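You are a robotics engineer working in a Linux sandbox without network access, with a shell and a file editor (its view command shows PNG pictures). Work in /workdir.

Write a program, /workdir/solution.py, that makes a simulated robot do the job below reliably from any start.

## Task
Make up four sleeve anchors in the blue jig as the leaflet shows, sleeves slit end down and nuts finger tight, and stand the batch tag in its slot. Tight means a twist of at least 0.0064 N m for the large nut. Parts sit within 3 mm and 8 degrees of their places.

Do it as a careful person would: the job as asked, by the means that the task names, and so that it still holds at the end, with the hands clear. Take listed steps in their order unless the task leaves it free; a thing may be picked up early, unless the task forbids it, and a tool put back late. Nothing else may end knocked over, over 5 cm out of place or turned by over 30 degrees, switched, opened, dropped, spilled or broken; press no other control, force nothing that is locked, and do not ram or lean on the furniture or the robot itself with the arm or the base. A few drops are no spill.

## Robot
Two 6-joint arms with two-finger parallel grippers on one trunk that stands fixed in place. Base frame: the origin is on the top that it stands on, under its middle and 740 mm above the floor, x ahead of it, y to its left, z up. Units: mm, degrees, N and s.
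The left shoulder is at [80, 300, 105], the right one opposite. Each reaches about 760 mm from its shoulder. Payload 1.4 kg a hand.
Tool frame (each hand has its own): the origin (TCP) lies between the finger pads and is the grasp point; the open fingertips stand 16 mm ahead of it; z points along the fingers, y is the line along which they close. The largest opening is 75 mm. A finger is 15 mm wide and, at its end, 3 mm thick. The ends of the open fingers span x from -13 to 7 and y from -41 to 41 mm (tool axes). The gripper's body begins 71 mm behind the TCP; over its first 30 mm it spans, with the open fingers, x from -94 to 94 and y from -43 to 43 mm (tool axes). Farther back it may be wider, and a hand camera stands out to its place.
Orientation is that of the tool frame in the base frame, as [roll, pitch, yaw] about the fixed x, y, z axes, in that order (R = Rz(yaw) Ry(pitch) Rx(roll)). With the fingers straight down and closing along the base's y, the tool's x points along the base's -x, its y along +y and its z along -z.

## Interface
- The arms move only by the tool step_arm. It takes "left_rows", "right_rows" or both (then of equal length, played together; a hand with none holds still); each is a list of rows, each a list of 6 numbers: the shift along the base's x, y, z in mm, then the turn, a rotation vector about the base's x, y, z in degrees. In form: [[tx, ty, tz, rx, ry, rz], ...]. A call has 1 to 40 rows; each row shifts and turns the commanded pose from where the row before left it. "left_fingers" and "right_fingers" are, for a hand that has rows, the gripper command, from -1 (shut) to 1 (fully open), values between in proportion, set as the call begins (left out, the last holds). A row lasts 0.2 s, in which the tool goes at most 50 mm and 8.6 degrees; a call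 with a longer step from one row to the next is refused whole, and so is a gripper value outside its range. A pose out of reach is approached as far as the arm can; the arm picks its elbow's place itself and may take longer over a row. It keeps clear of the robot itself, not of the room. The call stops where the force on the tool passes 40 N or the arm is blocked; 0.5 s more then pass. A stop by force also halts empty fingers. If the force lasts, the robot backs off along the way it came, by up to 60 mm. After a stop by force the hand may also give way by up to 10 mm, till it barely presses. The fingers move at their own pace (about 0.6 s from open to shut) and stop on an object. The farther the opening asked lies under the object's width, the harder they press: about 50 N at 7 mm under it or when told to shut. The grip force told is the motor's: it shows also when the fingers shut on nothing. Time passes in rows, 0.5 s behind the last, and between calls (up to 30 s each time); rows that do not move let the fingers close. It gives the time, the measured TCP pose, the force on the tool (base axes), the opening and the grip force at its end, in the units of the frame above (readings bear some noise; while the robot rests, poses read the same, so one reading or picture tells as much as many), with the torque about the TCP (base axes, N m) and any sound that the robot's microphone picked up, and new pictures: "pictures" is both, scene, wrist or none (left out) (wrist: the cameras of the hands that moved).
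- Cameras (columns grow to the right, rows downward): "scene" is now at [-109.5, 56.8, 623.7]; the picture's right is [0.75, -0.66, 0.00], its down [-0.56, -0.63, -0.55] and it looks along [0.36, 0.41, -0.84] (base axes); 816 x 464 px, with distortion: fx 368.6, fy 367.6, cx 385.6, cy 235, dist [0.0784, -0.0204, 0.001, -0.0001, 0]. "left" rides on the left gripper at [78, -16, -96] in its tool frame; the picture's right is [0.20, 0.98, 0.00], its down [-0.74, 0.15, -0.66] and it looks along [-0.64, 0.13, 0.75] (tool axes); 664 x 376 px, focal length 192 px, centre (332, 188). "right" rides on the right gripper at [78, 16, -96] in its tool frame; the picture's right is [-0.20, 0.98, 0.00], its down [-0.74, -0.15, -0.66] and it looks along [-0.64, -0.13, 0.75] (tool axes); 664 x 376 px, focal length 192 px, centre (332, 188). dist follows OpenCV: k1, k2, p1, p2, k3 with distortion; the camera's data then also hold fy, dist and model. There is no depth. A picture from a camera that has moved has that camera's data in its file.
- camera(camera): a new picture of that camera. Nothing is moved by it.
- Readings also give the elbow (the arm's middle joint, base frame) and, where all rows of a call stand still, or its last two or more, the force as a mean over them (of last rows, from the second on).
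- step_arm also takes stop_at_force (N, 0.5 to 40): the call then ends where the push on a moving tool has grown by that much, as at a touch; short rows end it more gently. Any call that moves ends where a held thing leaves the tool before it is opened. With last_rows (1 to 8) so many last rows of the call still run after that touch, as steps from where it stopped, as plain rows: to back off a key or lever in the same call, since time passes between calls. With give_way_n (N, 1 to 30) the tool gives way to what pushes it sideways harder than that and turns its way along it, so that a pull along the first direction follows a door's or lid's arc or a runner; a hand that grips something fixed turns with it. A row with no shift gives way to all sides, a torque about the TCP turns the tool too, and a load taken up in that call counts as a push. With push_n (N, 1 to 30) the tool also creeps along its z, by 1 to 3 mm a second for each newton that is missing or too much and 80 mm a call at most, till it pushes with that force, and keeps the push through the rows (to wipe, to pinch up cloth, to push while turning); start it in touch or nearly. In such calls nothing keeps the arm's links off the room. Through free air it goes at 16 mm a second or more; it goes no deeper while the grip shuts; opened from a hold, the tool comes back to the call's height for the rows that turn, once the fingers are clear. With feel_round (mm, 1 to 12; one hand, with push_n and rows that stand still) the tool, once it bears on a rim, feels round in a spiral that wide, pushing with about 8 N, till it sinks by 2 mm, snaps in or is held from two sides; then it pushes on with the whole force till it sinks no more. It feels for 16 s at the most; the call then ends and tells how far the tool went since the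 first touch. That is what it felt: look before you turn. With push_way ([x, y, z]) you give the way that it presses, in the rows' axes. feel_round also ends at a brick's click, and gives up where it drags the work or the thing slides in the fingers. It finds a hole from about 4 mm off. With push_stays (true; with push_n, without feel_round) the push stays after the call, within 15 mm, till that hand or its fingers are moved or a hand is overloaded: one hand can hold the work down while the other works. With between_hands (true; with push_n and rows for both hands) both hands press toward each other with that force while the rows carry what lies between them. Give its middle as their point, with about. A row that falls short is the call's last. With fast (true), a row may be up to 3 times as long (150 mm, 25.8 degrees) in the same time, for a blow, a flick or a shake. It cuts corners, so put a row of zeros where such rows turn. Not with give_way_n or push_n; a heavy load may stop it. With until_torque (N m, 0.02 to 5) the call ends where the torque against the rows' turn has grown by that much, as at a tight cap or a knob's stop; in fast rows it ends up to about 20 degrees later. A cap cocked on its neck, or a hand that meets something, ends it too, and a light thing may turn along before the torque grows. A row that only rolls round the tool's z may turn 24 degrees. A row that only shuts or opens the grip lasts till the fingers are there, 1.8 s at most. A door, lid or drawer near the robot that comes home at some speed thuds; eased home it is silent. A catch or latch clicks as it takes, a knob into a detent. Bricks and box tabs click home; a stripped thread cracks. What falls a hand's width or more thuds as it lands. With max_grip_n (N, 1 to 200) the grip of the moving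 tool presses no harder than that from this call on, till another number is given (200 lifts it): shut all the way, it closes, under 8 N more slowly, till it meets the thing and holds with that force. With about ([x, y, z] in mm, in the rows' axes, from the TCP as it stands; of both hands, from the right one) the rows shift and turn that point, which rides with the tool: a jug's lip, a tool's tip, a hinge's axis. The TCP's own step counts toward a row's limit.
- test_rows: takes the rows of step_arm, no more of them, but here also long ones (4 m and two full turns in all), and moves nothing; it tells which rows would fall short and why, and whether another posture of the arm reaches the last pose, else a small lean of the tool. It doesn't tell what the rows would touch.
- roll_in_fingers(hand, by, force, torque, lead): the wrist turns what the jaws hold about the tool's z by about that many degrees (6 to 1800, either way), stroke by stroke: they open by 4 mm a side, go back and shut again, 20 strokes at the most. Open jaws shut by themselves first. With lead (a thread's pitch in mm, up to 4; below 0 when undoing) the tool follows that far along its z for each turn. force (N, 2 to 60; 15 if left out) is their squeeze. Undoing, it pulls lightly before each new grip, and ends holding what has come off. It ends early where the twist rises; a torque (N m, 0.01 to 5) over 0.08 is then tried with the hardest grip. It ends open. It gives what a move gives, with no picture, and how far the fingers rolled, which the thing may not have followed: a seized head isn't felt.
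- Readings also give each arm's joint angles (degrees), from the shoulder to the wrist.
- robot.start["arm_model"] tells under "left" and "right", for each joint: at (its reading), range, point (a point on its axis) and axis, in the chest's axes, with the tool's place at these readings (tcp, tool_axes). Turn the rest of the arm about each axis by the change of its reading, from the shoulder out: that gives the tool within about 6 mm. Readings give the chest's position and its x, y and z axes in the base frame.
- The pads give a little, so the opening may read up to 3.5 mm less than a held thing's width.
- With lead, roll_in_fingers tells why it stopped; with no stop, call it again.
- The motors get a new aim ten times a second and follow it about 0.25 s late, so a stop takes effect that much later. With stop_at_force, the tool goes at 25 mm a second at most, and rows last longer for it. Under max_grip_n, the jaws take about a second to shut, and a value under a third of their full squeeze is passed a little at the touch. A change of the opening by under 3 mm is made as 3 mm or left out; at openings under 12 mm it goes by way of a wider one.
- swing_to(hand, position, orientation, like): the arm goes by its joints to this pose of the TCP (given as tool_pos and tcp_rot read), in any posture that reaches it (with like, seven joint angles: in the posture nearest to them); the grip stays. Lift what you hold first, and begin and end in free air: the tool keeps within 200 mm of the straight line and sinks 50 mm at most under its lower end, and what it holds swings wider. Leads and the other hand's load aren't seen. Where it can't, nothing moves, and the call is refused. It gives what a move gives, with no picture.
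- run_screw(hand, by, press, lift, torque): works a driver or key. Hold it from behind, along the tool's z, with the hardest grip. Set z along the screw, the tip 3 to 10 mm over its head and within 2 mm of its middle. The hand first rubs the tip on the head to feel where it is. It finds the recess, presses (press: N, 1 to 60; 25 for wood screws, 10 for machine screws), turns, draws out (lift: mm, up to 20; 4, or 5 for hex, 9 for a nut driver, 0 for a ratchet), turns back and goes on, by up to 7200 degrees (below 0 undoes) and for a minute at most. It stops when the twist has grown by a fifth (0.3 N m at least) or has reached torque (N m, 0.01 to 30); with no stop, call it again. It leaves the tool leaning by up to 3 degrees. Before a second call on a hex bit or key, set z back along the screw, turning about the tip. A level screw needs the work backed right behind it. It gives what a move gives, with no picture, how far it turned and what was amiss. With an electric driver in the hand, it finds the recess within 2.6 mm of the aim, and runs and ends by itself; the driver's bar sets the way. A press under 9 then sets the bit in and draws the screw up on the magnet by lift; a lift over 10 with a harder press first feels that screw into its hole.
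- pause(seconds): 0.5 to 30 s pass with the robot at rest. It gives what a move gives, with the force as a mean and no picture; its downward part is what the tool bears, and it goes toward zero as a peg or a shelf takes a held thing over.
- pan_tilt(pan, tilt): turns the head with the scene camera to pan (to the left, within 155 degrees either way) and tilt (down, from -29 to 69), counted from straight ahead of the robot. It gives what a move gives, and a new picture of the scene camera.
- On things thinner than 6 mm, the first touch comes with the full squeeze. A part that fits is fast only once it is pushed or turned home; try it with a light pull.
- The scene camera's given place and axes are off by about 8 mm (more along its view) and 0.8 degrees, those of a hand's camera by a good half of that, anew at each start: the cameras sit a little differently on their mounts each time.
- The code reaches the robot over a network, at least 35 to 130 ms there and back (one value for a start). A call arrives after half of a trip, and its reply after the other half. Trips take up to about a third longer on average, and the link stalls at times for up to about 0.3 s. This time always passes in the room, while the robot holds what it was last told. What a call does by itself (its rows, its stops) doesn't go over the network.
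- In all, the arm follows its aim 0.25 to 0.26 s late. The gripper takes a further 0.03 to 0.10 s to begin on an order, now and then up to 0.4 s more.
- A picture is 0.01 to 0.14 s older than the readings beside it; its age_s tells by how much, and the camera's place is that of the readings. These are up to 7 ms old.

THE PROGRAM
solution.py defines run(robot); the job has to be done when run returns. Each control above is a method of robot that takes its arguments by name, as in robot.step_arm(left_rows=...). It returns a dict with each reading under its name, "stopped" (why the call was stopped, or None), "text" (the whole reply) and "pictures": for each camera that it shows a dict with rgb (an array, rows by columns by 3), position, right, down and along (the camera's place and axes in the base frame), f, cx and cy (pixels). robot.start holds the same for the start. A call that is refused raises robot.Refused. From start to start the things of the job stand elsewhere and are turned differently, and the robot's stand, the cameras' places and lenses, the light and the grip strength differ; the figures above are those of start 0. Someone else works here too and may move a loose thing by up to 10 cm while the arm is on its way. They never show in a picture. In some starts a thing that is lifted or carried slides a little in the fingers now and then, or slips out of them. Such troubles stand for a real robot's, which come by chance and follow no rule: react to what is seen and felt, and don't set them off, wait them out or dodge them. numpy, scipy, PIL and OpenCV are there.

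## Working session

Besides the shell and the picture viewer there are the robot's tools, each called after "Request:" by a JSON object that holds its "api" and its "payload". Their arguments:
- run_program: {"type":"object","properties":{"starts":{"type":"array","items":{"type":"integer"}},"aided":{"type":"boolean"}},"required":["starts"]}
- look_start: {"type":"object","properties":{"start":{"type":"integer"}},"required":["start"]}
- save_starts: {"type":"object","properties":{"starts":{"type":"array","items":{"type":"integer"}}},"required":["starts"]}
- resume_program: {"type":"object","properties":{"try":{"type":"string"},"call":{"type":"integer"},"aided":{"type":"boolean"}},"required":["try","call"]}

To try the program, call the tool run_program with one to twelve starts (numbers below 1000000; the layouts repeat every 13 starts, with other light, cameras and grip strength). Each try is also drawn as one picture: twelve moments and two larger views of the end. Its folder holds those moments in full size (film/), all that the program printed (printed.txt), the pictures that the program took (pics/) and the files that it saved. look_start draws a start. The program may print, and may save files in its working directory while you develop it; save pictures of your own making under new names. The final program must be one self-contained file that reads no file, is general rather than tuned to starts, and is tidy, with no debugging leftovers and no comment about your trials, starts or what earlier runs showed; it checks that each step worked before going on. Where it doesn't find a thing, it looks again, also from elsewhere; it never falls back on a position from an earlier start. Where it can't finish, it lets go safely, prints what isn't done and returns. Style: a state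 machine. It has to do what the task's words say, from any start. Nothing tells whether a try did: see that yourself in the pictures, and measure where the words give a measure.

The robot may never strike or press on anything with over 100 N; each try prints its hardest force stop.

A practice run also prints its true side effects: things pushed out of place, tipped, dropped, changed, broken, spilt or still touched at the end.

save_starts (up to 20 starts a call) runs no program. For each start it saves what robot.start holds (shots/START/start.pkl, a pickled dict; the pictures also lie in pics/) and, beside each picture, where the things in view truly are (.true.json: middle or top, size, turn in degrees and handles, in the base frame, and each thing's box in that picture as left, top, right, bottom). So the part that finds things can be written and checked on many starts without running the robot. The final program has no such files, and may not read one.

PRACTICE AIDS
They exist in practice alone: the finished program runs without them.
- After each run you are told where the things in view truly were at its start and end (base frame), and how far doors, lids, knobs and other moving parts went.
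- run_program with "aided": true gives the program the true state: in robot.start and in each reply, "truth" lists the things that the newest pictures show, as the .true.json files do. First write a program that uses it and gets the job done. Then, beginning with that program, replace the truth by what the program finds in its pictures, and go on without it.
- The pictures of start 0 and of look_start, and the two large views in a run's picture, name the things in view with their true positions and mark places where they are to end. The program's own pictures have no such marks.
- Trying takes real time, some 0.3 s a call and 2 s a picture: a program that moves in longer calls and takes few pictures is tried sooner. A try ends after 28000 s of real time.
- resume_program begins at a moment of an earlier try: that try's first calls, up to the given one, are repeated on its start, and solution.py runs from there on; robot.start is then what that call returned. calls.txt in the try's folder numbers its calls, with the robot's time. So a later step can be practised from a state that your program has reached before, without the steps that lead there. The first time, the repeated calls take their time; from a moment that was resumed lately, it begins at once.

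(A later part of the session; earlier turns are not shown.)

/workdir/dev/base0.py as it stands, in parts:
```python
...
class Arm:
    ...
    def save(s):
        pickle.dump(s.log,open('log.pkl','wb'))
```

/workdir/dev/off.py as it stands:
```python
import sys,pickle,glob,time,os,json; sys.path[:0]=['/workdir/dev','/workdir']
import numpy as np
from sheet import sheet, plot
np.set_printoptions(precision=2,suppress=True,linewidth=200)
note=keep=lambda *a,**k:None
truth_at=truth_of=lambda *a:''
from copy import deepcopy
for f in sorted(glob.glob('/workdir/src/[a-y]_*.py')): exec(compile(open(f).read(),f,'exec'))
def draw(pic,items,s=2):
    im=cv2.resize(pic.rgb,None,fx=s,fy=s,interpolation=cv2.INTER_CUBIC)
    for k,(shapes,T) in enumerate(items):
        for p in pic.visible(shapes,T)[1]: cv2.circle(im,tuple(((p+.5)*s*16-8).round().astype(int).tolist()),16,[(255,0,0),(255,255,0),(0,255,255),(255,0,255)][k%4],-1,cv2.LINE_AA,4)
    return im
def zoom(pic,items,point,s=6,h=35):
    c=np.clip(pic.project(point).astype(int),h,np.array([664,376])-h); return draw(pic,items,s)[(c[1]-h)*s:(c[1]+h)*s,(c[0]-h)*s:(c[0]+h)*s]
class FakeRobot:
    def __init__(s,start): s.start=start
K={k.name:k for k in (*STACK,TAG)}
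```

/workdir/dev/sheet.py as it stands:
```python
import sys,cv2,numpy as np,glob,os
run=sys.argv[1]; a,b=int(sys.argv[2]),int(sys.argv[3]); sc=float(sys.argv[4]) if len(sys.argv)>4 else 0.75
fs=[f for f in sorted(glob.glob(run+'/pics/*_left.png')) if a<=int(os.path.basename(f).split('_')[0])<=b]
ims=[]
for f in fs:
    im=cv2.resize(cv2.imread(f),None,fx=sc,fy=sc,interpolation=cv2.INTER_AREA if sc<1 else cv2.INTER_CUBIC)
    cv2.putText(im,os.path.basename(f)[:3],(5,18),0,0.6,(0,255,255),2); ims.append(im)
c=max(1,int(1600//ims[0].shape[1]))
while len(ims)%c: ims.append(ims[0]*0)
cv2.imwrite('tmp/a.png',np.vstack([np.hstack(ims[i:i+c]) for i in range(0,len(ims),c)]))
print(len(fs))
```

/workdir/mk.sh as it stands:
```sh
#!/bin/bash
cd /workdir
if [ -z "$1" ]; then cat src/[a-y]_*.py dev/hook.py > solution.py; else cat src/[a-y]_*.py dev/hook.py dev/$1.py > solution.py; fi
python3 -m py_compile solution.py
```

View /workdir/tmp/a.png

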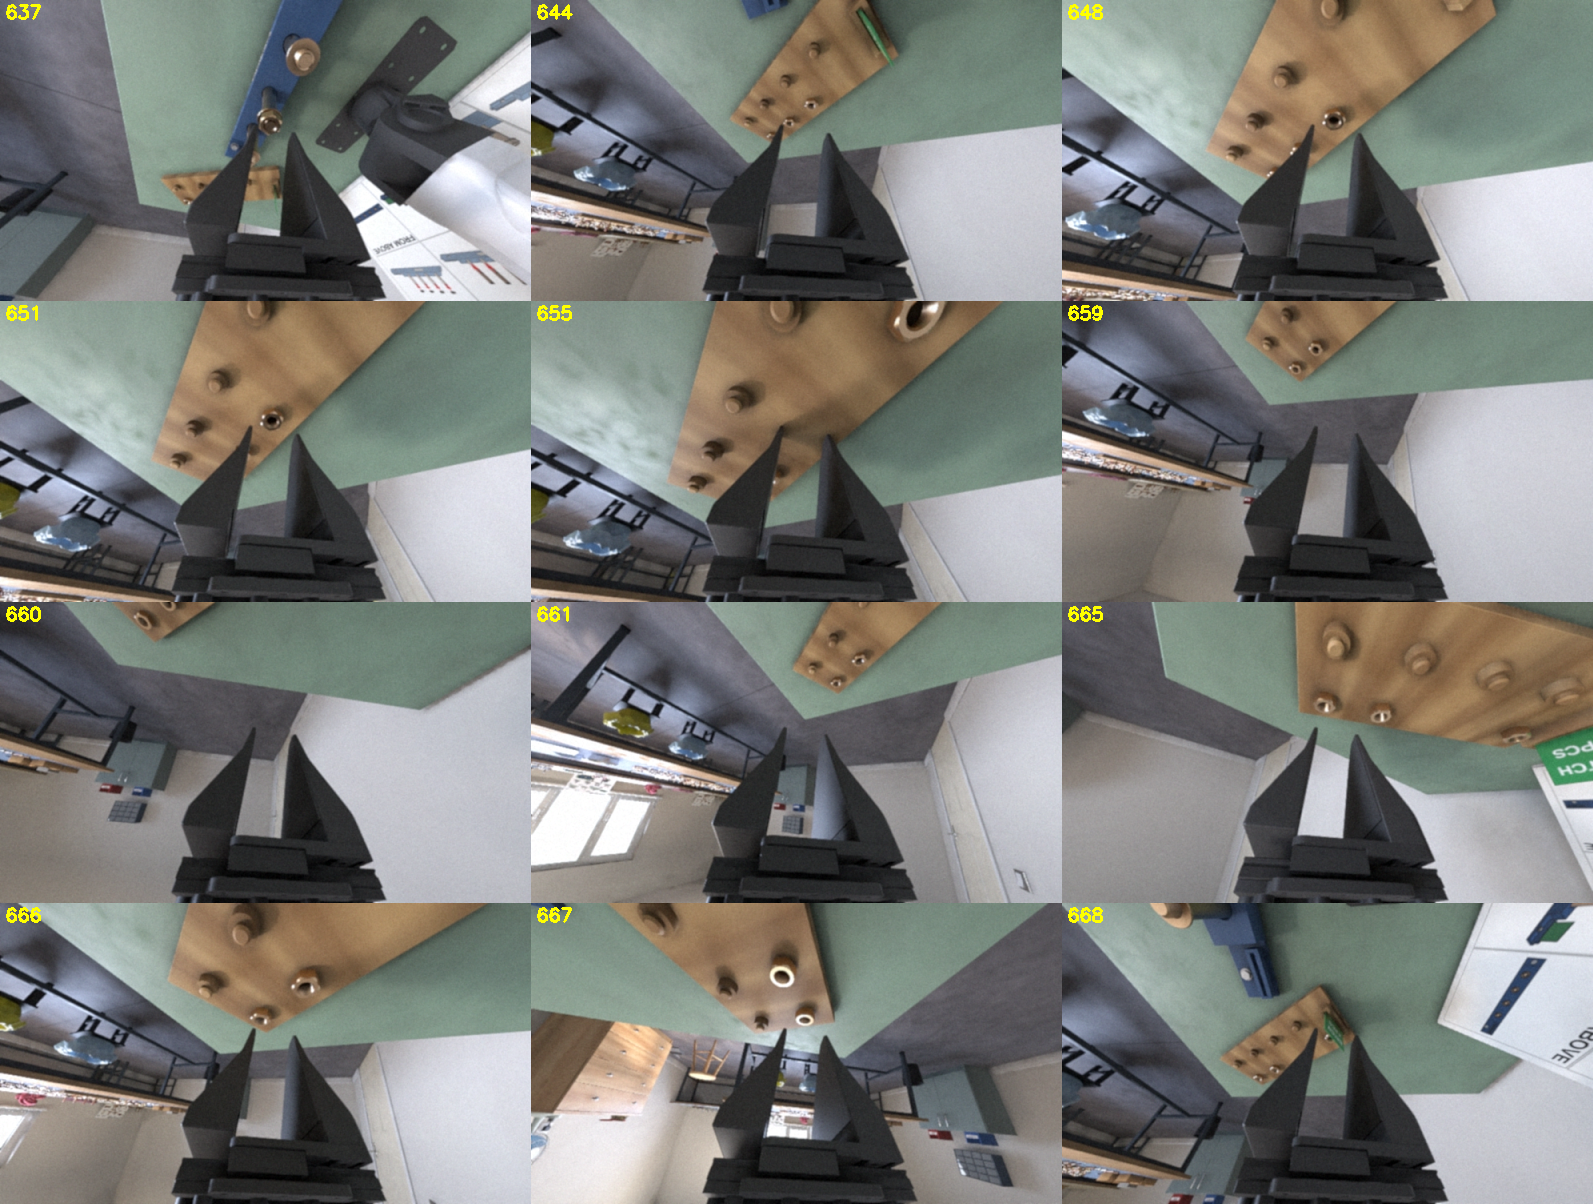

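```bash
cd /workdir && ls dev tmp | head -150; cat dev/hook.py; cat dev/x6.py dev/x10.py dev/x11.py; cat dev/lib.py
```

```text
dev:
an2.py
ba.py
base0.py
dry.py
e1.py
e2.py
e3.py
e4.py
ep.py
hook.py
lib.py
off.py
replay.py
sheet.py
st.sh
strays.py
sum.sh
t1.py
t10.py
t11.py
t12.py
t13.py
t14.py
t15.py
t16.py
t17.py
t18.py
t19.py
t2.py
t20.py
t21.py
t22.py
t23.py
t24.py
t25.py
t26.py
t27.py
t28.py
t29.py
t3.py
t30.py
t31.py
t32.py
t33.py
t34.py
t35.py
t36.py
t37.py
t4.py
t40.py
t41.py
t42.py
t5.py
t6.py
t7.py
view.py
vis0.py
x0.py
x1.py
x10.py
x11.py
x2.py
x3.py
x4.py
x5.py
x6.py
x7.py
x8.py
x9.py

tmp:
__pycache__
a.png
dry
final.py
leaf.png
m0.png
m1.png
o1
o2
obs.pkl
obs2.pkl
self.pkl
src_b2
src_b3
src_b4
src_before_recovery

# ---- development logging
import pickle, time
np.set_printoptions(precision=2, suppress=True, linewidth=220)
DEV = open('dev.txt', 'w'); LOG = []
def note(*a):
    DEV.write(' '.join(f'{v:.2f}' if isinstance(v, (float, np.floating)) else str(v) for v in a) + '\n'); DEV.flush()
class Spy:
    def __init__(s, robot):
        s.robot, s.start, s.Refused, s.n = robot, robot.start, robot.Refused, 0
        LOG.append(dict(n=0, call='start', kw={}, reply=s.strip(robot.start)))
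    @staticmethod
    def strip(r):
        r = dict(r); r['pictures'] = {k: {a: b for a, b in v.items() if a != 'rgb'} for k, v in r.get('pictures', {}).items()}
        return r
    def __getattr__(s, name):
        def call(**kw):
            s.n += 1
            r = getattr(s.robot, name)(**kw)
            LOG.append(dict(n=s.n, call=name, kw=kw, reply=s.strip(r)))
            return r
        return call
def keep(**kw): LOG[-1].setdefault('dev', {}).update({k: (v.copy() if hasattr(v, 'copy') else v) for k, v in kw.items()})
def dump(): pickle.dump(LOG, open('log.pkl', 'wb'))
from copy import deepcopy
NAMES={'bolt':'long anchor bolt','sleeve':'long slit sleeve','washer':'large washer','nut':'large nut','tag':'batch tag'}
def truth_at(obj,kind,p):
    ts=[t for t in obj.arm.reply.get('truth',[]) if t['name']==NAMES[kind.name]]
    t=min(ts,key=lambda t:norm(np.array(t['centre'])-p),default=None)
    return '' if t is None or norm(np.array(t['centre'])-p)>60 else ('TRUTH',t['centre'],t['yaw'],t['tilt'])
def truth_of(eye):
    k=eye.hand.kind; c=apply(eye.hand.part(),[0,0,k.bulk.corners[:,2].max()/2]); t=truth_at(eye,k,c)
    return t and ('TRUTH',(np.array(t[1])-c).round(1).tolist(),t[3])

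Job.check_nut = Job.advance

Job.check_nut = Job.advance
ORDER[:]=[(k,p) for k,p in ORDER if k is TAG or p in ANCHORS[:2]]
_lift,_finish=Job.lift,Job.finish; DONE=set(); GAVE=set()
def lift(J):
    hand,kind=J.hand,J.kind; key=(kind.name,J.place)
    if key in DONE: return _lift(J)
    DONE.add(key); rng=np.random.default_rng(int(abs(J.arm.robot.start['left_tool_pos'][0]*1000+J.arm.robot.start['left_tool_pos'][1]*10))+len(DONE))
    start=J.world.tool(); mode=rng.choice(['lift','lift','way','way','jig'])
    hand.slide(pose(z=min(32, kind.lift - kind.foot)) @ start, step=6, free=False, rest=0)
    hand.slide(hand.highest(start,(rng.uniform(60,130) if mode=='lift' else 128)-kind.foot),step=20)
    if mode!='lift':
        b=hand.highest(J.over(kind.mouth+15,out=55*(mode=='way')),10)
        q=hand.joints(b,0.5); s=rng.uniform(.2,.9) if mode=='way' else 1
        hand.travel(J.world.tool(q=J.arm.q+(q-J.arm.q)*s))
    note('DROP',kind.name,mode,hand.part()[:3,3]); hand.set_fingers(kind.opening+8,rest=5); hand.set_fingers(0,rest=5)
    raise Dropped
def finish(J):
    if J.todo and (J.kind.name,J.place) not in GAVE:
        GAVE.add((J.kind.name,J.place))
        if J.hand.kind: J.put_back()
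        J.hand.rise(); J.failures=0
        return J.choose
    return _finish(J)
Job.lift,Job.finish=lift,finish

Job.check_nut = Job.advance
ORDER[:]=[(k,p) for k,p in ORDER if k is not TAG]
_set_on=Job.set_on
def set_on(J):
    saved=NUDGES[0]
    if J.place in (ANCHORS[1],ANCHORS[3]): NUDGES[0]=np.array([3.5,2.0]) if J.place==ANCHORS[1] else np.array([-2.5,-1.0])
    try: return _set_on(J)
    finally: NUDGES[0]=saved
Job.set_on=set_on
exec(open('/workdir/dev/off.py').read())
from PIL import Image
class Run:
    def __init__(s,name):
        s.dir=sorted(glob.glob(f'/workdir/runs/{name}*'))[0]; s.L=pickle.load(open(s.dir+'/log.pkl','rb')); s.by={d['n']:d for d in s.L}
        s.files={}
        for cam in ('left','scene','right'):
            for n,f in zip([d['n'] for d in s.L if cam in d['reply']['pictures']],sorted(glob.glob(f'{s.dir}/pics/*_{cam}.png'),key=lambda f:int(f.split('/')[-1].split('_')[0]))): s.files[n,cam]=f
    def reply(s,n):
        r=dict(s.by[n]['reply']); r['pictures']={k:dict(v,rgb=np.array(Image.open(s.files[n,k]).convert('RGB'))) for k,v in r['pictures'].items()}; return r
    def looks(s,word=''): return [d['n'] for d in s.L if word in d.get('dev',{}).get('tag','\0') and 'dev' in d and 'tag' in d['dev']]
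    def world(s,n):
        if not hasattr(s,'W'): s.arm=Arm(FakeRobot(s.reply(0))); s.W=World(s.arm); s.W.found={'hand','jig','rack','board'}
        r=s.reply(n); s.arm.read(r); d=s.by[n]['dev']; s.W.x,s.W.P=d['x'].copy(),d['P'].copy(); return s.W,Picture(r['pictures']['left']),d
def crop(im,box,s):
    x,y,w,h=box; return cv2.resize(im[y:y+h,x:x+w],None,fx=s,fy=s,interpolation=cv2.INTER_CUBIC)
def series(name):
    R=Run(name); arm=Arm(FakeRobot(R.L[0]['reply'])); T=arm.reading.copy(); C=[arm.q];Q=[arm.q];N=[0];F=[0]
    for e in R.L[1:]:
        if e['call']=='test_rows': continue
        if e['call']!='step_arm' or 'reach' in e['reply']['text'] or e['reply']['stopped']: break
        for r in e['kw']['left_rows']:
            p=T[:3,3]+r[:3]; T=pose(0,0,0,*r[3:])@T; T[:3,3]=p
        arm.read(e['reply']); C.append(arm.chain.inverse(T,arm.q)); Q.append(arm.q); N.append(len(e['kw']['left_rows'])); F.append(e['reply']['left_ft_force'][2])
    return map(np.array,(C,Q,N,F))
```

```bash
cd /workdir && grep -n "# dev" src/*.py | cut -c1-230; ls runs | tr '\n' ' '; python3 dev/sheet.py runs/033_start100 670 712 0.6
```

```text
src/d_world.py:141:                note('    HEAL', name, fit.score, free.score, six(inv(fit.pose) @ free.pose))  # dev
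src/f_hand.py:119:        note('      .', self.arm.robot.n, self.world.tool()[:3, 3], 'F', self.arm.force, 'w', self.arm.width, self.arm.reply['stopped'] or '', [l for l in self.arm.reply['text'].split('\n') if 'reach' in l or 'so
src/f_hand.py:162:        note('    travel legs', len(best[1]), 'gap', best[0])  # dev
src/f_hand.py:234:        note('    high', high, hand.arm.width, self.miss())  # dev
src/f_hand.py:244:        note('    stroke', self.miss(), self.bias.ravel(), self.hand.arm.force, self.hand.arm.reply['left_wrist_torque'], self.hand.arm.width)  # dev
src/f_hand.py:256:        note('    back', self.miss())  # dev
src/g_eye.py:22:        text, before = f'  [{self.arm.robot.n}] {tag}:', world.tool()[:3, 3]  # dev
src/g_eye.py:25:            text += f' h{fingers.score * 100:.0f}'  # dev
src/g_eye.py:36:            text += f' {block} {fit.score * 100:.0f}/{fit.count}'  # dev
src/g_eye.py:37:        note(text, 'shift', world.tool()[:3, 3] - before)  # dev
src/g_eye.py:38:        keep(tag=tag, x=world.x, P=world.P, command=self.arm.command, sag=self.arm.sag, held=hand.held, kind=hand.kind and hand.kind.name, kept=deepcopy(self.stock.kept), fitted=deepcopy(self.stock.fitted))  # dev
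src/g_eye.py:46:        note('    find', block, known and (round(known.score, 2), known.count), fit and (round(fit.score, 2), fit.count), world.x[world.PLACES[block]])  # dev
src/g_eye.py:49:        keep(x=world.x, P=world.P)  # dev
src/g_eye.py:60:        note(f'    gauge {fit.score:.2f}/{fit.count} {worth(fit):.0f}', six(inv(tool @ hand.taken) @ fit.pose), f'other {other.score:.2f}/{other.count} {worth(other):.0f}', six(inv(tool @ hand.taken) @ other.pose),
src/g_eye.py:81:        keep(x=self.world.x, P=self.world.P)  # dev
src/g_search.py:171:        note('    likeliest', middle[:3, 3], tilt(middle), score)  # dev
src/g_search.py:217:            note('    slit', self.slit(part), self.slit(part @ pose(z=kind.length, rx=180)))  # dev
src/g_search.py:219:        note('    examine', apply(part, [0, 0, kind.length / 2]), 'axis', part[:3, 2], 'settled', settled, 'support', support / 3, [f'{f.score:.2f}/{f.count}' for f in fits])  # dev
src/h_job.py:41:            note(state.__name__.upper(), self.kind and self.kind.name, self.place, 't', self.arm.reply['time'])  # dev
src/h_job.py:45:                note('DROPPED', self.arm.reply['stopped'])  # dev
src/h_job.py:48:                note('STOPPED', why)  # dev
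src/h_job.py:52:                note('GIVEUP', why)  # dev
src/h_job.py:146:                    note('    grip lean', self.lean, self.site.block, 'turn', wrap(heading(grip[:2, 1]) - 90 - hand.bearing(grip[:3, 3])), 'r', hand.radius(grip[:3, 3]), 'at', (inv(part) @ grip)[:3, 3])  # dev
src/h_job.py:166:                        note('    lay by', self.lean, apply(self.lay_by, [0, 0, kind.length / 2]), self.lay_by[:3, 2])  # dev
src/h_job.py:177:        note(f'    locate {fit.score:.2f}/{fit.count}', six(inv(self.part) @ seen), truth_at(self, kind, apply(self.target(), [0, 0, kind.length / 2])))  # dev
src/h_job.py:212:            note('    BAD WIDTH', self.arm.width)  # dev
src/h_job.py:260:                note('    turn', self.turn - ahead, 'room', room, 'r', hand.radius(point))  # dev
src/h_job.py:293:            note('    down', z, 'err', foot - apply(self.over(z) @ self.hand.held, [0, 0, 0]), self.nudge)  # dev
src/h_job.py:302:                note('    HOP')  # dev
src/h_job.py:318:        note('    seated', foot, site.seat)  # dev
src/h_job.py:358:            note(f'    inspect {fit.score:.2f}/{fit.count}', six(seen) - [*self.place, kind.seat, 0, 0, 0], truth_at(self, kind, apply(self.world.place('jig'), [*self.place, kind.seat + 20])))  # dev
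src/h_job.py:386:        note('    REFIT')  # dev
src/h_job.py:411:            note('    HOP')  # dev
src/h_job.py:427:        note(f'    pull {fit.score:.2f}/{fit.count} risen', self.hand.part()[2, 3] - NUT.mouth, 'washer', seen[2, 3] - WASHER.seat, truth_at(self, WASHER, apply(self.world.place('jig'), [*self.place, 100])))  # de
src/h_job.py:474:            note('    twist', loaded * 100, twists[-1] * 100)  # dev
src/h_job.py:529:            note('    truth', [(t['centre'], t['yaw'], t['tilt']) for t in self.arm.reply.get('truth', []) if t['name'] == NAMES[self.kind.name] and point is not None and norm(np.array(t['centre']) - point) < 45])
src/h_job.py:539:                note('    FELL BACK', spot)  # dev
src/h_job.py:608:        self.eye.look("jig", 'end')  # dev
src/h_job.py:612:    robot = Spy(robot)  # dev
src/h_job.py:613:    try:  # dev
src/h_job.py:614:        Job(robot).run()  # dev
src/h_job.py:615:    finally:  # dev
src/h_job.py:616:        dump()  # dev
src/h_job.py:617:    return  # dev
002_start1 003_start0 004_start1 005_start1 006_start1 007_start0 007_start11 007_start3 007_start6 007_start9 008_start4 009_start0 010_start1 011_start1 012_start1 013_start1 014_start1 015_start1 016_start1 017_start0 018_start2 019_start3 019_start4 019_start5 019_start6 019_start7 019_start8 020_start1 021_start16 021_start17 021_start19 021_start21 021_start22 021_start23 021_start24 021_start25 022_start26 022_start28 022_start32 022_start35 022_start37 022_start38 023_start17 024_start17 025_start39 025_start43 025_start45 025_start49 026_start49 027_start43 027_start45 027_start53 027_start54 028_start39 028_start43 028_start49 028_start55 028_start57 028_start59 029_start24 029_start26 029_start35 029_start4 030_start17 030_start24 030_start35 030_start60 031_start65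 031_start66 031_start67 031_start68 031_start70 031_start71 032_start72 032_start74 032_start75 032_start77 032_start81 032_start82 032_start86 032_start89 033_start100 033_start101 033_start102 033_start103 27
```

View /workdir/tmp/a.png

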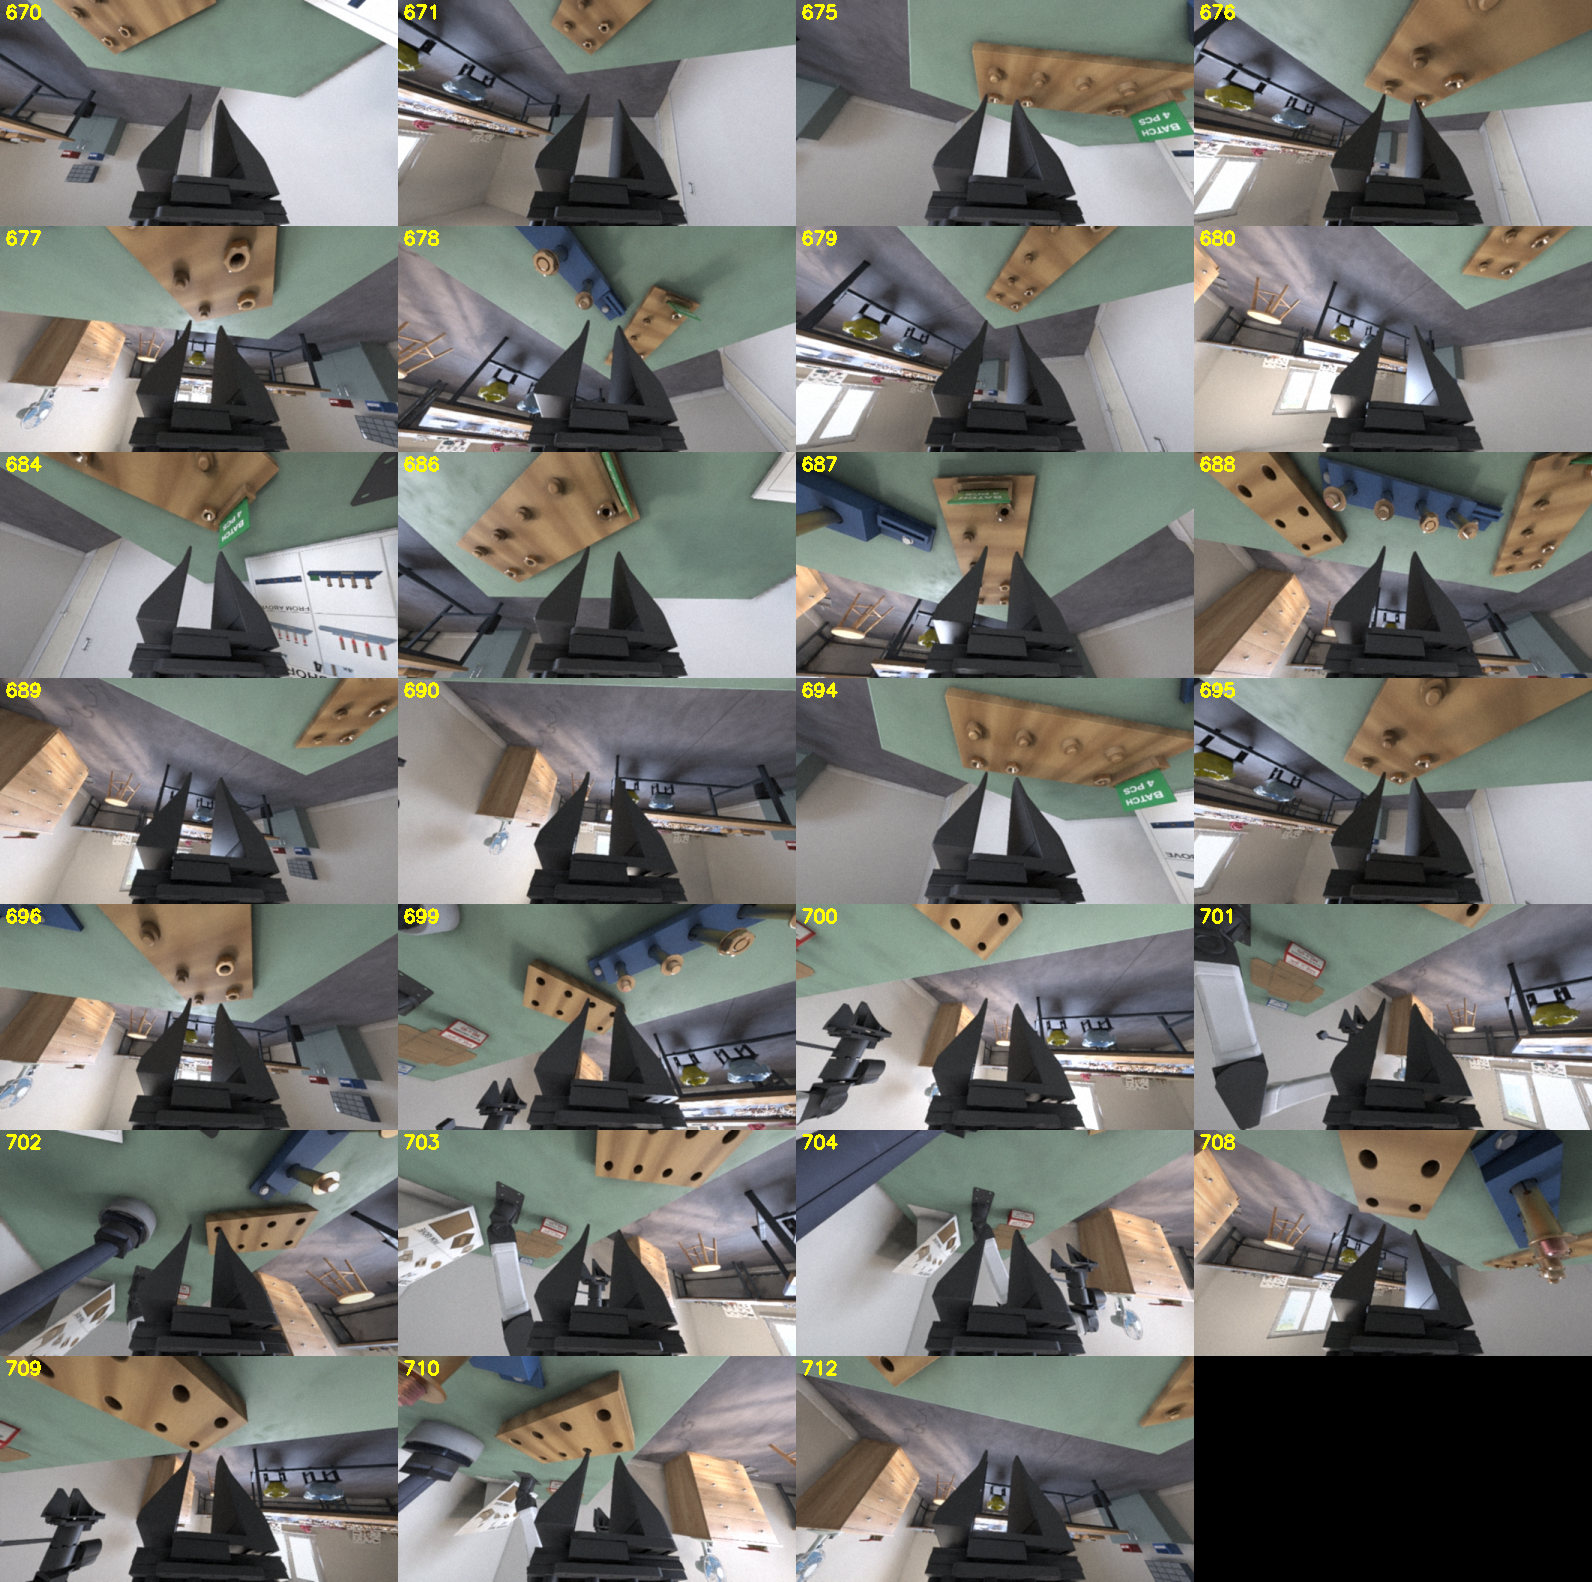

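```bash
cd /workdir && cp solution.py tmp/final_v1.py && ./mk.sh x6 && cat dev/strays.py | head -80; cat dev/replay.py; cat dev/off.py; cat dev/sum.sh
```

```text
exec(open('/workdir/dev/lib.py').read())
STR=[(26,'bolt',(212,24,70)),(26,'washer',(119,573,24)),(26,'tag',(239,517,5)),(26,'nut',(143,604,19)),(28,'bolt',(147,93,59)),(28,'bolt',(288,464,7)),(28,'sleeve',(135,-76,8)),(28,'sleeve',(170,-111,8)),(28,'tag',(128,493,28)),(28,'washer',(216,339,35)),
(32,'tag',(160,472,24)),(32,'washer',(97,414,1)),(32,'washer',(155,446,20)),(35,'bolt',(182,60,70)),(35,'bolt',(235,94,70)),(35,'sleeve',(181,-237,8)),(35,'washer',(152,536,15)),(35,'nut',(121,567,19)),(37,'bolt',(119,28,40)),(37,'nut',(164,375,5)),(37,'tag',(201,519,28)),
(38,'bolt',(158,238,25)),(38,'nut',(123,503,19)),(38,'nut',(221,113,41)),(38,'sleeve',(221,-105,27)),(38,'tag',(51,589,25)),(38,'washer',(310,197,1))]
RUNS={s:Run(f'022_start{s}') for s in (26,28,32,35,37,38)}
def views(s,p):
    R=RUNS[s]; out=[]
    for n in R.looks('grid'):
        d=R.by[n]; 
        if not hasattr(R,'W'): R.world(n)
        R.arm.read(d['reply']); R.W.x=d['dev']['x']; c=apply(inv(R.W.camera()),p); uv=192*c[:2]/c[2]+[332,188]
        if c[2]>0 and 40<uv[0]<624 and 20<uv[1]<170: out.append((norm(c),n,uv))
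    return sorted(out,key=lambda v:v[0])
if __name__=='__main__':
    ims=[];lab=[]
    for s,k,p in STR:
        v=views(s,p)
        if not v: print('none',s,k); continue
        _,n,uv=v[0]; im=RUNS[s].reply(n)['pictures']['left']['rgb']; c=np.clip(uv.astype(int),45,[619,331]); ims.append(crop(im,(c[0]-45,c[1]-45,90,90),2.5)); lab.append(f'{s} {k} {len(v)}')
    sheet(ims,'/workdir/tmp/a.png',7,lab)
exec(open('/workdir/dev/lib.py').read())
def replay(name,upto=10**9,verbose=True):
    global note
    R=Run(name); arm=Arm(FakeRobot(R.reply(0))); arm.robot.n=0; stock=Stock(); W=World(arm); hand=Hand(arm,W,stock); eye=Eye(hand); out=[]
    note=lambda *a: out.append(' '.join(f'{v:.2f}' if isinstance(v,(float,np.floating)) else str(v) for v in a))
    for n in R.looks():
        if n>upto: break
        d=R.by[n]['dev']; arm.read(R.reply(n)); arm.robot.n=n; tag=d['tag']; stock.kept,stock.fitted=d['kept'],d['fitted']; hand.kind=K.get(d['kind']); hand.held=d['held']
        w=tag.split(); holder=K[w[0]].holder if len(w)>1 else None
        block=None if w[-1] in ('seek','watch','lifted','lost') else holder if w[-1] in ('above','around') else 'jig'
        eye.look(block,tag)
        if tag=='survey' and 'jig' not in W.found: eye.find('jig')
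        if tag=='seek':
            b=[b for b in ('jig','board','rack') if b not in W.found]
            if b: eye.find(b[0])
        if w[-1]=='watch': eye.find(holder)
    return out,W
if __name__=='__main__':
    for name in sys.argv[2:]:
        t=time.time(); out,W=replay(name,int(sys.argv[1])); print('==',name,round(time.time()-t),W.x[:17]); print('\n'.join(l[:130] for l in out))
import sys,pickle,glob,time,os,json; sys.path[:0]=['/workdir/dev','/workdir']
import numpy as np
from sheet import sheet, plot
np.set_printoptions(precision=2,suppress=True,linewidth=200)
note=keep=lambda *a,**k:None
truth_at=truth_of=lambda *a:''
from copy import deepcopy
for f in sorted(glob.glob('/workdir/src/[a-y]_*.py')): exec(compile(open(f).read(),f,'exec'))
def draw(pic,items,s=2):
    im=cv2.resize(pic.rgb,None,fx=s,fy=s,interpolation=cv2.INTER_CUBIC)
    for k,(shapes,T) in enumerate(items):
        for p in pic.visible(shapes,T)[1]: cv2.circle(im,tuple(((p+.5)*s*16-8).round().astype(int).tolist()),16,[(255,0,0),(255,255,0),(0,255,255),(255,0,255)][k%4],-1,cv2.LINE_AA,4)
    return im
def zoom(pic,items,point,s=6,h=35):
    c=np.clip(pic.project(point).astype(int),h,np.array([664,376])-h); return draw(pic,items,s)[(c[1]-h)*s:(c[1]+h)*s,(c[0]-h)*s:(c[0]+h)*s]
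class FakeRobot:
    def __init__(s,start): s.start=start
K={k.name:k for k in (*STACK,TAG)}
#!/bin/bash
# summary of troubles in runs
for d in "$@"; do echo "== $d"; grep -E "HEAL|RECOVER|STOPPED|DROPPED|BAD|NOT SEEN|RETAKE|LOST|sound" $d/dev.txt | cut -c1-200 | head -${N:-12}
python3 - $d <<'P'
import sys,re,numpy as np
L=open(sys.argv[1]+'/dev.txt').read().split('\n'); kind=None; g={}; ins={}; tw=[]; seat={}; fnd=[]; jig=[]
for l in L:
    if l.startswith('APPROACH'): kind=l.split()[1]
    m=re.match(r'\s+gauge (\S+)/(\d+) \S+ \[(.*?)\] other (\S+)/(\d+) \S+ \[(.*?)\]',l)
    if m:
        z=float(m[3].split()[2]); g.setdefault(kind,[]).append(max(float(m[1]),float(m[4])))
        if abs(z)>3 or abs(float(m[6].split()[2]))>4: print('   slide',kind,l[:200])
    m=re.match(r'\s+inspect (\S+)/(\d+) \[(.*?)\](.*)',l)
    if m: ins.setdefault(kind,[]).append(f'{m[1]}:{float(m[3].split()[2]):.1f}'+(m[3]+m[4] if kind=='tag' else ''))
    m=re.match(r'\s+twist (\S+) (\S+)',l)
    if m: tw.append(float(m[2]))
    m=re.match(r'\s+seated (\S+) (\S+)',l)
    if m: seat.setdefault(kind,[]).append(round(float(m[1])-float(m[2]),1))
    m=re.search(r' jig (\d+)/(\d+)',l)
    if m and int(m[2])>=60: jig.append(int(m[1]))
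    m=re.search(r' (rack|board) (\d+)/(\d+)',l)
    if m and int(m[3])>=60: fnd.append(int(m[2]))
print('   gauge min',{k:min(v) for k,v in g.items()},'jig',sorted(jig)[:3],'holder',sorted(fnd)[:3]); print('   inspect',ins); print('   seat',seat); print('   twist',tw)
P
done
```

Request:
{"api": "run_program", "payload": {"starts": [103,100], "aided": true}}

```text
start 103: the program ran to its end; ended at 836 s after 586 calls; force stops 0; side effects: none; picture: runs/034_start103/film.png
truly, at the start (base frame, mm): long anchor bolt middle [349.0, 44.0, 58.0], turned 106.0 degrees; long slit sleeve middle [366.0, -14.0, 46.0], turned 116.0 degrees; large washer middle [325.0, 533.0, 24.0], turned 113.0 degrees; long anchor bolt middle [296.0, 28.0, 58.0], turned 106.0 degrees; long slit sleeve middle [312.0, -29.0, 46.0], turned 81.0 degrees; large washer middle [274.0, 511.0, 24.0], turned 113.0 degrees; long anchor bolt middle [242.0, 13.0, 58.0], turned 106.0 degrees; long slit sleeve middle [258.0, -45.0, 46.0], turned 141.0 degrees; large washer middle [222.0, 489.0, 24.0], turned 113.0 degrees; long anchor bolt middle [188.0, -2.0, 58.0], turned 106.0 degrees; long slit sleeve middle [204.0, -60.0, 46.0], turned 106.0 degrees; large washer middle [171.0, 467.0, 24.0], turned 113.0 degrees; batch tag middle [106.0, 470.0, 42.0], turned 113.0 degrees; large nut middle [303.0, 584.0, 19.0], turned 113.0 degrees; large nut middle [252.0, 562.0, 19.0], turned 126.0 degrees; large nut middle [200.0, 540.0, 19.0], turned 139.0 degrees
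truly, at the end (base frame, mm): long slit sleeve middle [215.0, 126.0, 57.0], turned 158.0 degrees; large washer middle [215.0, 126.0, 96.0], turned 20.0 degrees; long slit sleeve middle [215.0, 294.0, 57.0], turned 174.0 degrees; large washer middle [214.0, 293.0, 96.0], turned 66.0 degrees; long slit sleeve middle [215.0, 182.0, 57.0], turned -155.0 degrees; large washer middle [215.0, 181.0, 96.0], turned 29.0 degrees; long slit sleeve middle [215.0, 238.0, 57.0], turned -159.0 degrees; large washer middle [215.0, 237.0, 96.0], turned 31.0 degrees; batch tag middle [204.0, 360.0, 36.0], turned 90.0 degrees; large nut middle [215.0, 126.0, 112.0], turned -47.0 degrees; large nut middle [215.0, 294.0, 112.0], turned -2.0 degrees; large nut middle [215.0, 182.0, 112.0], turned -36.0 degrees; large nut middle [215.0, 238.0, 112.0], turned -20.0 degrees; red box middle [215.0, -380.0, 21.0], turned -176.0 degrees; counter tray right inner wall middle [215.0, -506.0, 2.0], turned to 0.0 degrees (shut 90.0, open 0.0); nut and washer holder middle [216.0, 516.0, 14.0], turned 113.0 degrees
truly, parts that move: counter tray right inner wall turns from 90 (shut) to 0 (open) degrees: 0 at the start, 0 to 0 on the way, 0 at the end

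start 100: the program ran to its end; ended at 886 s after 582 calls; force stops 0; side effects: none; picture: runs/034_start100/film.png
truly, at the start (base frame, mm): long anchor bolt middle [315.0, 175.0, 58.0], turned 125.0 degrees; long slit sleeve middle [349.0, 126.0, 46.0], turned 135.0 degrees; large washer middle [315.0, 630.0, 24.0], turned 122.0 degrees; long anchor bolt middle [269.0, 143.0, 58.0], turned 125.0 degrees; long slit sleeve middle [303.0, 94.0, 46.0], turned 100.0 degrees; large washer middle [268.0, 601.0, 24.0], turned 122.0 degrees; long anchor bolt middle [222.0, 112.0, 58.0], turned 125.0 degrees; long slit sleeve middle [256.0, 62.0, 46.0], turned 160.0 degrees; large washer middle [220.0, 571.0, 24.0], turned 122.0 degrees; long anchor bolt middle [176.0, 80.0, 58.0], turned 125.0 degrees; long slit sleeve middle [210.0, 30.0, 46.0], turned 125.0 degrees; large washer middle [172.0, 542.0, 24.0], turned 122.0 degrees; batch tag middle [108.0, 535.0, 42.0], turned 122.0 degrees; large nut middle [286.0, 678.0, 19.0], turned 122.0 degrees; large nut middle [238.0, 648.0, 19.0], turned 135.0 degrees; large nut middle [190.0, 619.0, 19.0], turned 148.0 degrees
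truly, at the end (base frame, mm): long slit sleeve middle [214.0, 226.0, 57.0], turned 180.0 degrees; large washer middle [215.0, 225.0, 96.0], turned 40.0 degrees; long slit sleeve middle [215.0, 393.0, 57.0], turned 123.0 degrees; large washer middle [215.0, 394.0, 96.0], turned 97.0 degrees; long slit sleeve middle [215.0, 337.0, 57.0], turned 177.0 degrees; large washer middle [215.0, 282.0, 96.0], turned 61.0 degrees; long slit sleeve middle [215.0, 282.0, 57.0], turned -141.0 degrees; large washer middle [214.0, 338.0, 96.0], turned 70.0 degrees; large nut middle [215.0, 226.0, 112.0], turned -27.0 degrees; large nut middle [215.0, 394.0, 112.0], turned 32.0 degrees; large nut middle [215.0, 282.0, 112.0], turned -7.0 degrees; large nut middle [215.0, 338.0, 112.0], turned 13.0 degrees; red box middle [215.0, -280.0, 21.0], turned -176.0 degrees; counter tray right front ear middle [307.0, -474.0, 2.0], turned to 0.0 degrees (shut 90.0, open 0.0); counter tray right inner wall middle [215.0, -406.0, 2.0], turned to 0.0 degrees (shut 90.0, open 0.0); counter tray right wall top middle [215.0, -438.0, 2.0], turned to 0.0 degrees (shut 90.0, open 0.0)
truly, parts that move: counter tray right front ear turns from 90 (shut) to 0 (open) degrees: 0 at the start, 0 to 0 on the way, 0 at the end; counter tray right inner wall turns from 90 (shut) to 0 (open) degrees: 0 at the start, 0 to 0 on the way, 0 at the end; counter tray right wall top turns from 90 (shut) to 0 (open) degrees: 0 at the start, 0 to 0 on the way, 0 at the end
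```

```bash
cd /workdir && mv dev/sheet.py dev/pics.py && find . -name "sheet*.pyc"; cat > dev/sheet.py <<'P'
import numpy as np,cv2
from PIL import Image
def sheet(ims,path,cols,labels=None):
    h=max(i.shape[0] for i in ims); w=max(i.shape[1] for i in ims); rows=-(-len(ims)//cols)
    S=np.zeros((rows*h,cols*w,3),np.uint8)
    for k,im in enumerate(ims):
        y,x=k//cols*h,k%cols*w; S[y:y+im.shape[0],x:x+im.shape[1]]=im if im.ndim==3 else im[...,None]
        if labels: cv2.putText(S,str(labels[k]),(x+4,y+16),0,0.5,(255,255,0),1,cv2.LINE_AA)
    Image.fromarray(S).save(path)
def plot(*a,**k): pass
P
for r in 034_start103 034_start100; do echo == $r; grep -nE "DROPPED|MISSING|SEARCH|likeliest|examine|truth|FELL|locate.*TRUTH|BAD|GIVEUP|REFIT|STOPPED" runs/$r/dev.txt | cut -c1-220; done
```

```text
== 034_start103
938:    locate 0.46/77 [-0.02 -0.14  0.03 -0.    0.    5.06] ('TRUTH', [149.0, 518.0, 19.0], 152.0, 0)
944:    locate 0.59/76 [ 0.15 -0.12  0.09 -0.01  0.01  0.26] ('TRUTH', [149.0, 518.0, 19.0], 152.0, 0)
951:    locate 0.45/77 [ 0.24  0.17  0.01 -0.01  0.01 10.12] ('TRUTH', [149.0, 518.0, 19.0], 152.0, 0)
1008:    locate 0.51/76 [ 0.06 -0.13  0.06 -0.01  0.01 -4.94] ('TRUTH', [200.0, 540.0, 19.0], 139.0, 0)
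1014:    locate 0.40/77 [-0.21 -0.3   0.06 -0.   -0.    0.37] ('TRUTH', [200.0, 540.0, 19.0], 139.0, 0)
1021:    locate 0.43/76 [-0.01  0.21 -0.06 -0.02 -0.   -4.97] ('TRUTH', [200.0, 540.0, 19.0], 139.0, 0)
1077:    locate 0.45/76 [ -0.04   0.02   0.01  -0.01  -0.   -15.05] ('TRUTH', [252.0, 562.0, 19.0], 126.0, 0)
1083:    locate 0.37/76 [-0.1  -0.36  0.08  0.   -0.   -4.97] ('TRUTH', [252.0, 562.0, 19.0], 126.0, 0)
1089:    locate 0.38/77 [ 0.41 -0.09  0.18 -0.    0.02 10.29] ('TRUTH', [252.0, 562.0, 19.0], 126.0, 0)
1143:    locate 0.43/77 [  0.21   0.3    0.01  -0.02   0.   -29.98] ('TRUTH', [303.0, 584.0, 19.0], 113.0, 0)
1149:    locate 0.31/77 [-0.12 -0.09  0.   -0.01 -0.01  0.02] ('TRUTH', [303.0, 584.0, 19.0], 113.0, 0)
1155:    locate 0.35/77 [ 0.25 -0.33  0.18  0.01  0.01  9.97] ('TRUTH', [303.0, 584.0, 19.0], 113.0, 0)
== 034_start100
926:    locate 0.46/77 [ 0.06 -0.17  0.08 -0.    0.    4.83] ('TRUTH', [190.0, 618.0, 19.0], 148.0, 0)
932:    locate 0.48/76 [ 0.09 -0.19  0.07  0.01  0.01 -4.71] ('TRUTH', [190.0, 618.0, 19.0], 148.0, 0)
938:    locate 0.46/75 [ 0.11 -0.18  0.14  0.01  0.01 10.16] ('TRUTH', [190.0, 618.0, 19.0], 148.0, 0)
994:    locate 0.52/76 [ 0.13 -0.14  0.09  0.   -0.   -5.07] ('TRUTH', [190.0, 618.0, 19.0], 148.0, 0)
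1000:    locate 0.52/77 [-0.03 -0.36  0.13 -0.    0.01 -0.09] ('TRUTH', [190.0, 618.0, 19.0], 148.0, 0)
1006:    locate 0.46/76 [-0.23 -0.27  0.04  0.02 -0.01 -4.86] ('TRUTH', [190.0, 618.0, 19.0], 148.0, 0)
1060:    locate 0.47/76 [  0.12  -0.15   0.13  -0.01   0.01 -19.87] ('TRUTH', [238.0, 647.0, 19.0], 135.0, 0)
1066:    locate 0.43/75 [ 0.07 -0.2   0.11 -0.    0.    0.1 ] ('TRUTH', [238.0, 647.0, 19.0], 135.0, 0)
1073:    locate 0.39/75 [ 0.01 -0.21  0.14 -0.   -0.01 -0.09] ('TRUTH', [238.0, 647.0, 19.0], 135.0, 0)
1129:    locate 0.51/75 [  0.29   0.15   0.06  -0.01   0.02 -29.83] ('TRUTH', [285.0, 677.0, 19.0], 122.0, 0)
1135:    locate 0.36/75 [-0.04  0.09 -0.02 -0.02 -0.01  0.02] ('TRUTH', [285.0, 677.0, 19.0], 122.0, 0)
1142:    locate 0.40/74 [ 0.53 -0.02  0.18  0.01  0.03 14.89] ('TRUTH', [285.0, 677.0, 19.0], 122.0, 0)
```

```bash
cd /workdir && grep -l -i "resume\|arm_model" dev/*.py; for f in dev/x3.py dev/x5.py dev/x8.py dev/x9.py; do echo "--- $f"; cat $f | head -30; done; cat dev/view.py; sed -n 44,62p runs/033_start103/calls.txt | tr '\n' ';'; head -5 runs/033_start103/calls.txt
```

```text
dev/t3.py
dev/x0.py
dev/x3.py
dev/x4.py
--- dev/x3.py

def run(robot):
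    D,d=resumed(robot,'010_start1',222); W=D.W; D.made=[1,3]; A=D.arm
    try:
        axis=W.tool()[:3,3].copy(); yaw=heading(-W.tool()[:2,0]); z=125.3; note(axis,yaw)
        def arc(y0,y1,z0,z1,step,**kw):
            n=int(np.ceil(abs(y1-y0)/step)); q=A.q; path=[]
            for k in range(1,n+1):
                q=W.joints(hand_pose([*axis[:2],z0+(z1-z0)*k/n],y0+(y1-y0)*k/n),q); path.append(q)
            t0=time.time(); A.follow(path,free=False,fast=True,**kw); r=A.reply; T=W.tool()
            note('  arc',y1,'at',T[:3,3]-[*axis[:2],0],'yaw err',wrap(heading(-T[:2,0])-y1),'F',r['left_ft_force'],'M',r['left_wrist_torque'],'w',A.width,r['left_finger_force'],r['stopped'] or '','t',r['time'],time.time()-t0,'reach' in r['text'],[l for l in r['text'].split('\n') if 'sound' in l])
        def tr(): note('     truth',[brief(truth(D,k,W.tool()[:3,3]-[0,0,30])) for k in ('nut','bolt','washer')])
        arc(yaw,-95,z-2,z-2.5,12,pictures='wrist'); tr(); z-=.3; last=-95
        for k in range(16):
            A.follow([],rest=0+1,left_fingers=28/37.5-1,free=False)
            start=-95-30+180; end=start-180
            arc(last,start,z+.5,z+.5,24)
            A.follow([],rest=1,left_fingers=-1,max_grip_n=20,free=False); last=end
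            arc(start,end,z-.5,z-1.4,18,pictures='wrist' if k%2==0 or k>10 else None) if k%2==0 or k>10 else arc(start,end,z-.5,z-1.4,18)
            z=max(z-.875,114.6)
            if 'truth' in A.reply and A.reply['pictures']: tr()
    finally: dump()
--- dev/x5.py

def run(robot):
    D=Dev(Spy(robot)); A=D.arm; note(D.ch.low,D.ch.high)
    try:
        D.swing(D.polar(260,0,165,5)); D.swing(D.polar(190,0,150,5))
        cur=D.ch.forward(A.command); k=0
        for r in (141,155,175):
          for z,leans in ((62,(14,20,24,28,32)),(104,(0,8,16,24)),(175,(20,28))):
            for lean in leans:
                s=''
                for yaw in (-70,-55,-45,-35,-20,0,20,35,45,55,70):
                    T=D.polar(r,0,z,lean,yaw); mid=D.polar(260,0,max(z,120),lean,yaw); rows=[]
                    for a,b in ((cur,mid),(mid,T)): rows.append(np.r_[b[:3,3]-a[:3,3],turn_of(b@inv(a))].tolist())
                    t=robot.test_rows(left_rows=rows)['text']; ok='every row is in reach' in t
                    if not ok and k<4: k+=1; note(t[:600])
                    q=D.W.joints(T,np.array([0,10,100,60,90,yaw])); s+=' ' +('ok ' if ok else 'SELF' if 'itself' in t or 'collid' in t else 'no ')+f'{D.ch.margin(q):3.0f}'
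                note(r,z,lean,s)
    finally: dump()
--- dev/x8.py

def run(robot):
    robot=Spy(robot); J=Job(robot); hand=J.hand; rng=np.random.default_rng(int(abs(robot.start['left_tool_pos'][0]*1000+robot.start['left_tool_pos'][1]*10)))
    try:
        J.survey()
        for kind in (NUT,WASHER,TAG,NUT,WASHER,SLEEVE,BOLT,SLEEVE,BOLT):
            try:
                J.todo=[(kind,ANCHORS[rng.integers(4)] if kind is not TAG else ORDER[-1][1])]; J.choose()
                if J.approach()!=J.take or J.take()!=J.lift: note('SKIP'); continue
                start=J.world.tool(); mode=rng.choice(['lift','lift','way','jig'])
                hand.slide(pose(z=min(32, kind.lift - kind.foot)) @ start, step=6, free=False, rest=0)
                z=rng.uniform(55,125) if mode=='lift' else 128
                hand.slide(hand.highest(start,z-kind.foot),step=20)
                if mode!='lift':
                    J.plan_turn(); a=J.world.tool(); b=hand.highest(J.over(kind.mouth+15,out=55*(mode=='way')),10)
                    q=hand.joints(b,0.5); s=rng.uniform(.3,.8) if mode=='way' else 1
                    hand.travel(J.world.tool(q=J.arm.q+(q-J.arm.q)*s))
                note('DROP',kind.name,mode,hand.part()[:3,3]); hand.kind=None; hand.set_fingers(kind.opening,rest=10)
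                hand.slide(hand.highest(J.world.tool(),max(0,150-J.world.tool()[2,3])))
            except (Stopped,Dropped,GiveUp) as e:
                note('EXC',repr(e)); hand.kind=None; hand.set_fingers(35); hand.slide(hand.highest(J.world.tool(),max(0,150-J.world.tool()[2,3])))
        hand.set_fingers(0)
        for k,b in enumerate(range(-90,100,30)):
            for r in (180,260,330)[::1-2*(k%2)]:
                try: hand.travel(hand.overlook(r,b),look=True); J.eye.look(None,'grid')
                except Stopped: pass
    finally: dump()
--- dev/x9.py

def run(robot):
    robot=Spy(robot); J=Job(robot); hand=J.hand; arm=J.arm
    try:
        J.survey(); hand.travel(hand.polar(280,0,150,10),left_fingers=30/37.5-1)
        for lean in (0,-20,-30,-37,-45,-52,20,35,45):
            T=hand.polar(265,0,70,lean,-80)
            if hand.joints(T) is None: print(lean,'no'); continue
            hand.travel(T); zs=[]
            for z in range(56,0,-4):
                hand.slide(pose(z=z-70)@T,free=z>50,rest=0); zs.append(J.world.tool()[2,3])
                if zs[-1]>z+6: break
            print(lean,'contact %.1f'%zs[-1],'model %.1f'%(zs[-1]-hand.headroom(HOUSING+J.world.fingers(),J.world.tool())),arm.force,arm.reply['left_wrist_torque'],np.round(zs[-3:],1))
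            hand.slide(T,free=False)
        hand.travel(hand.polar(300,0,120,0)); print('sag',arm.sag,'lag',arm.command-arm.q)
        for k in range(2):
            r=arm.reply; before=np.array(r['left_tool_pos'])
            arm.read(robot.swing_to(hand='left',position=r['left_tool_pos'],orientation=r['left_tcp_rot'],like=r['left_joint angles'])); print('swing',np.array(arm.reply['left_tool_pos'])-before,arm.reply['time']-r['time'])
    finally: dump()
exec(open('/workdir/dev/lib.py').read())
if 1:
    R=Run(sys.argv[1]); ns=eval(sys.argv[2]) if sys.argv[2][0] in '[r' else R.looks(sys.argv[2]); box=eval(sys.argv[3]) if len(sys.argv)>3 else (0,0,664,376); s=float(sys.argv[4]) if len(sys.argv)>4 else 1
    ims=[crop(R.reply(n)['pictures']['left']['rgb'],box,s) for n in ns]
    sheet(ims,'/workdir/tmp/a.png',max(1,int(1600/ims[0].shape[1])),[f"{n} {R.by[n].get('dev',{}).get('tag','')}" for n in ns])
44 81.3 s step_arm;45 84.6 s step_arm;46 85.4 s step_arm;47 86.2 s step_arm;48 87.1 s step_arm;49 88.0 s step_arm;50 88.7 s step_arm;51 90.5 s step_arm;52 92.3 s step_arm;53 94.0 s step_arm;54 95.4 s step_arm;55 97.0 s step_arm;56 98.9 s step_arm;57 101.7 s step_arm;58 104.8 s test_rows;59 104.9 s test_rows;60 105.0 s test_rows;61 110.2 s step_arm;62 117.8 s step_arm;1 2.6 s step_arm
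2 4.6 s step_arm
3 9.4 s step_arm
4 13.8 s step_arm
5 16.7 s step_arm
```

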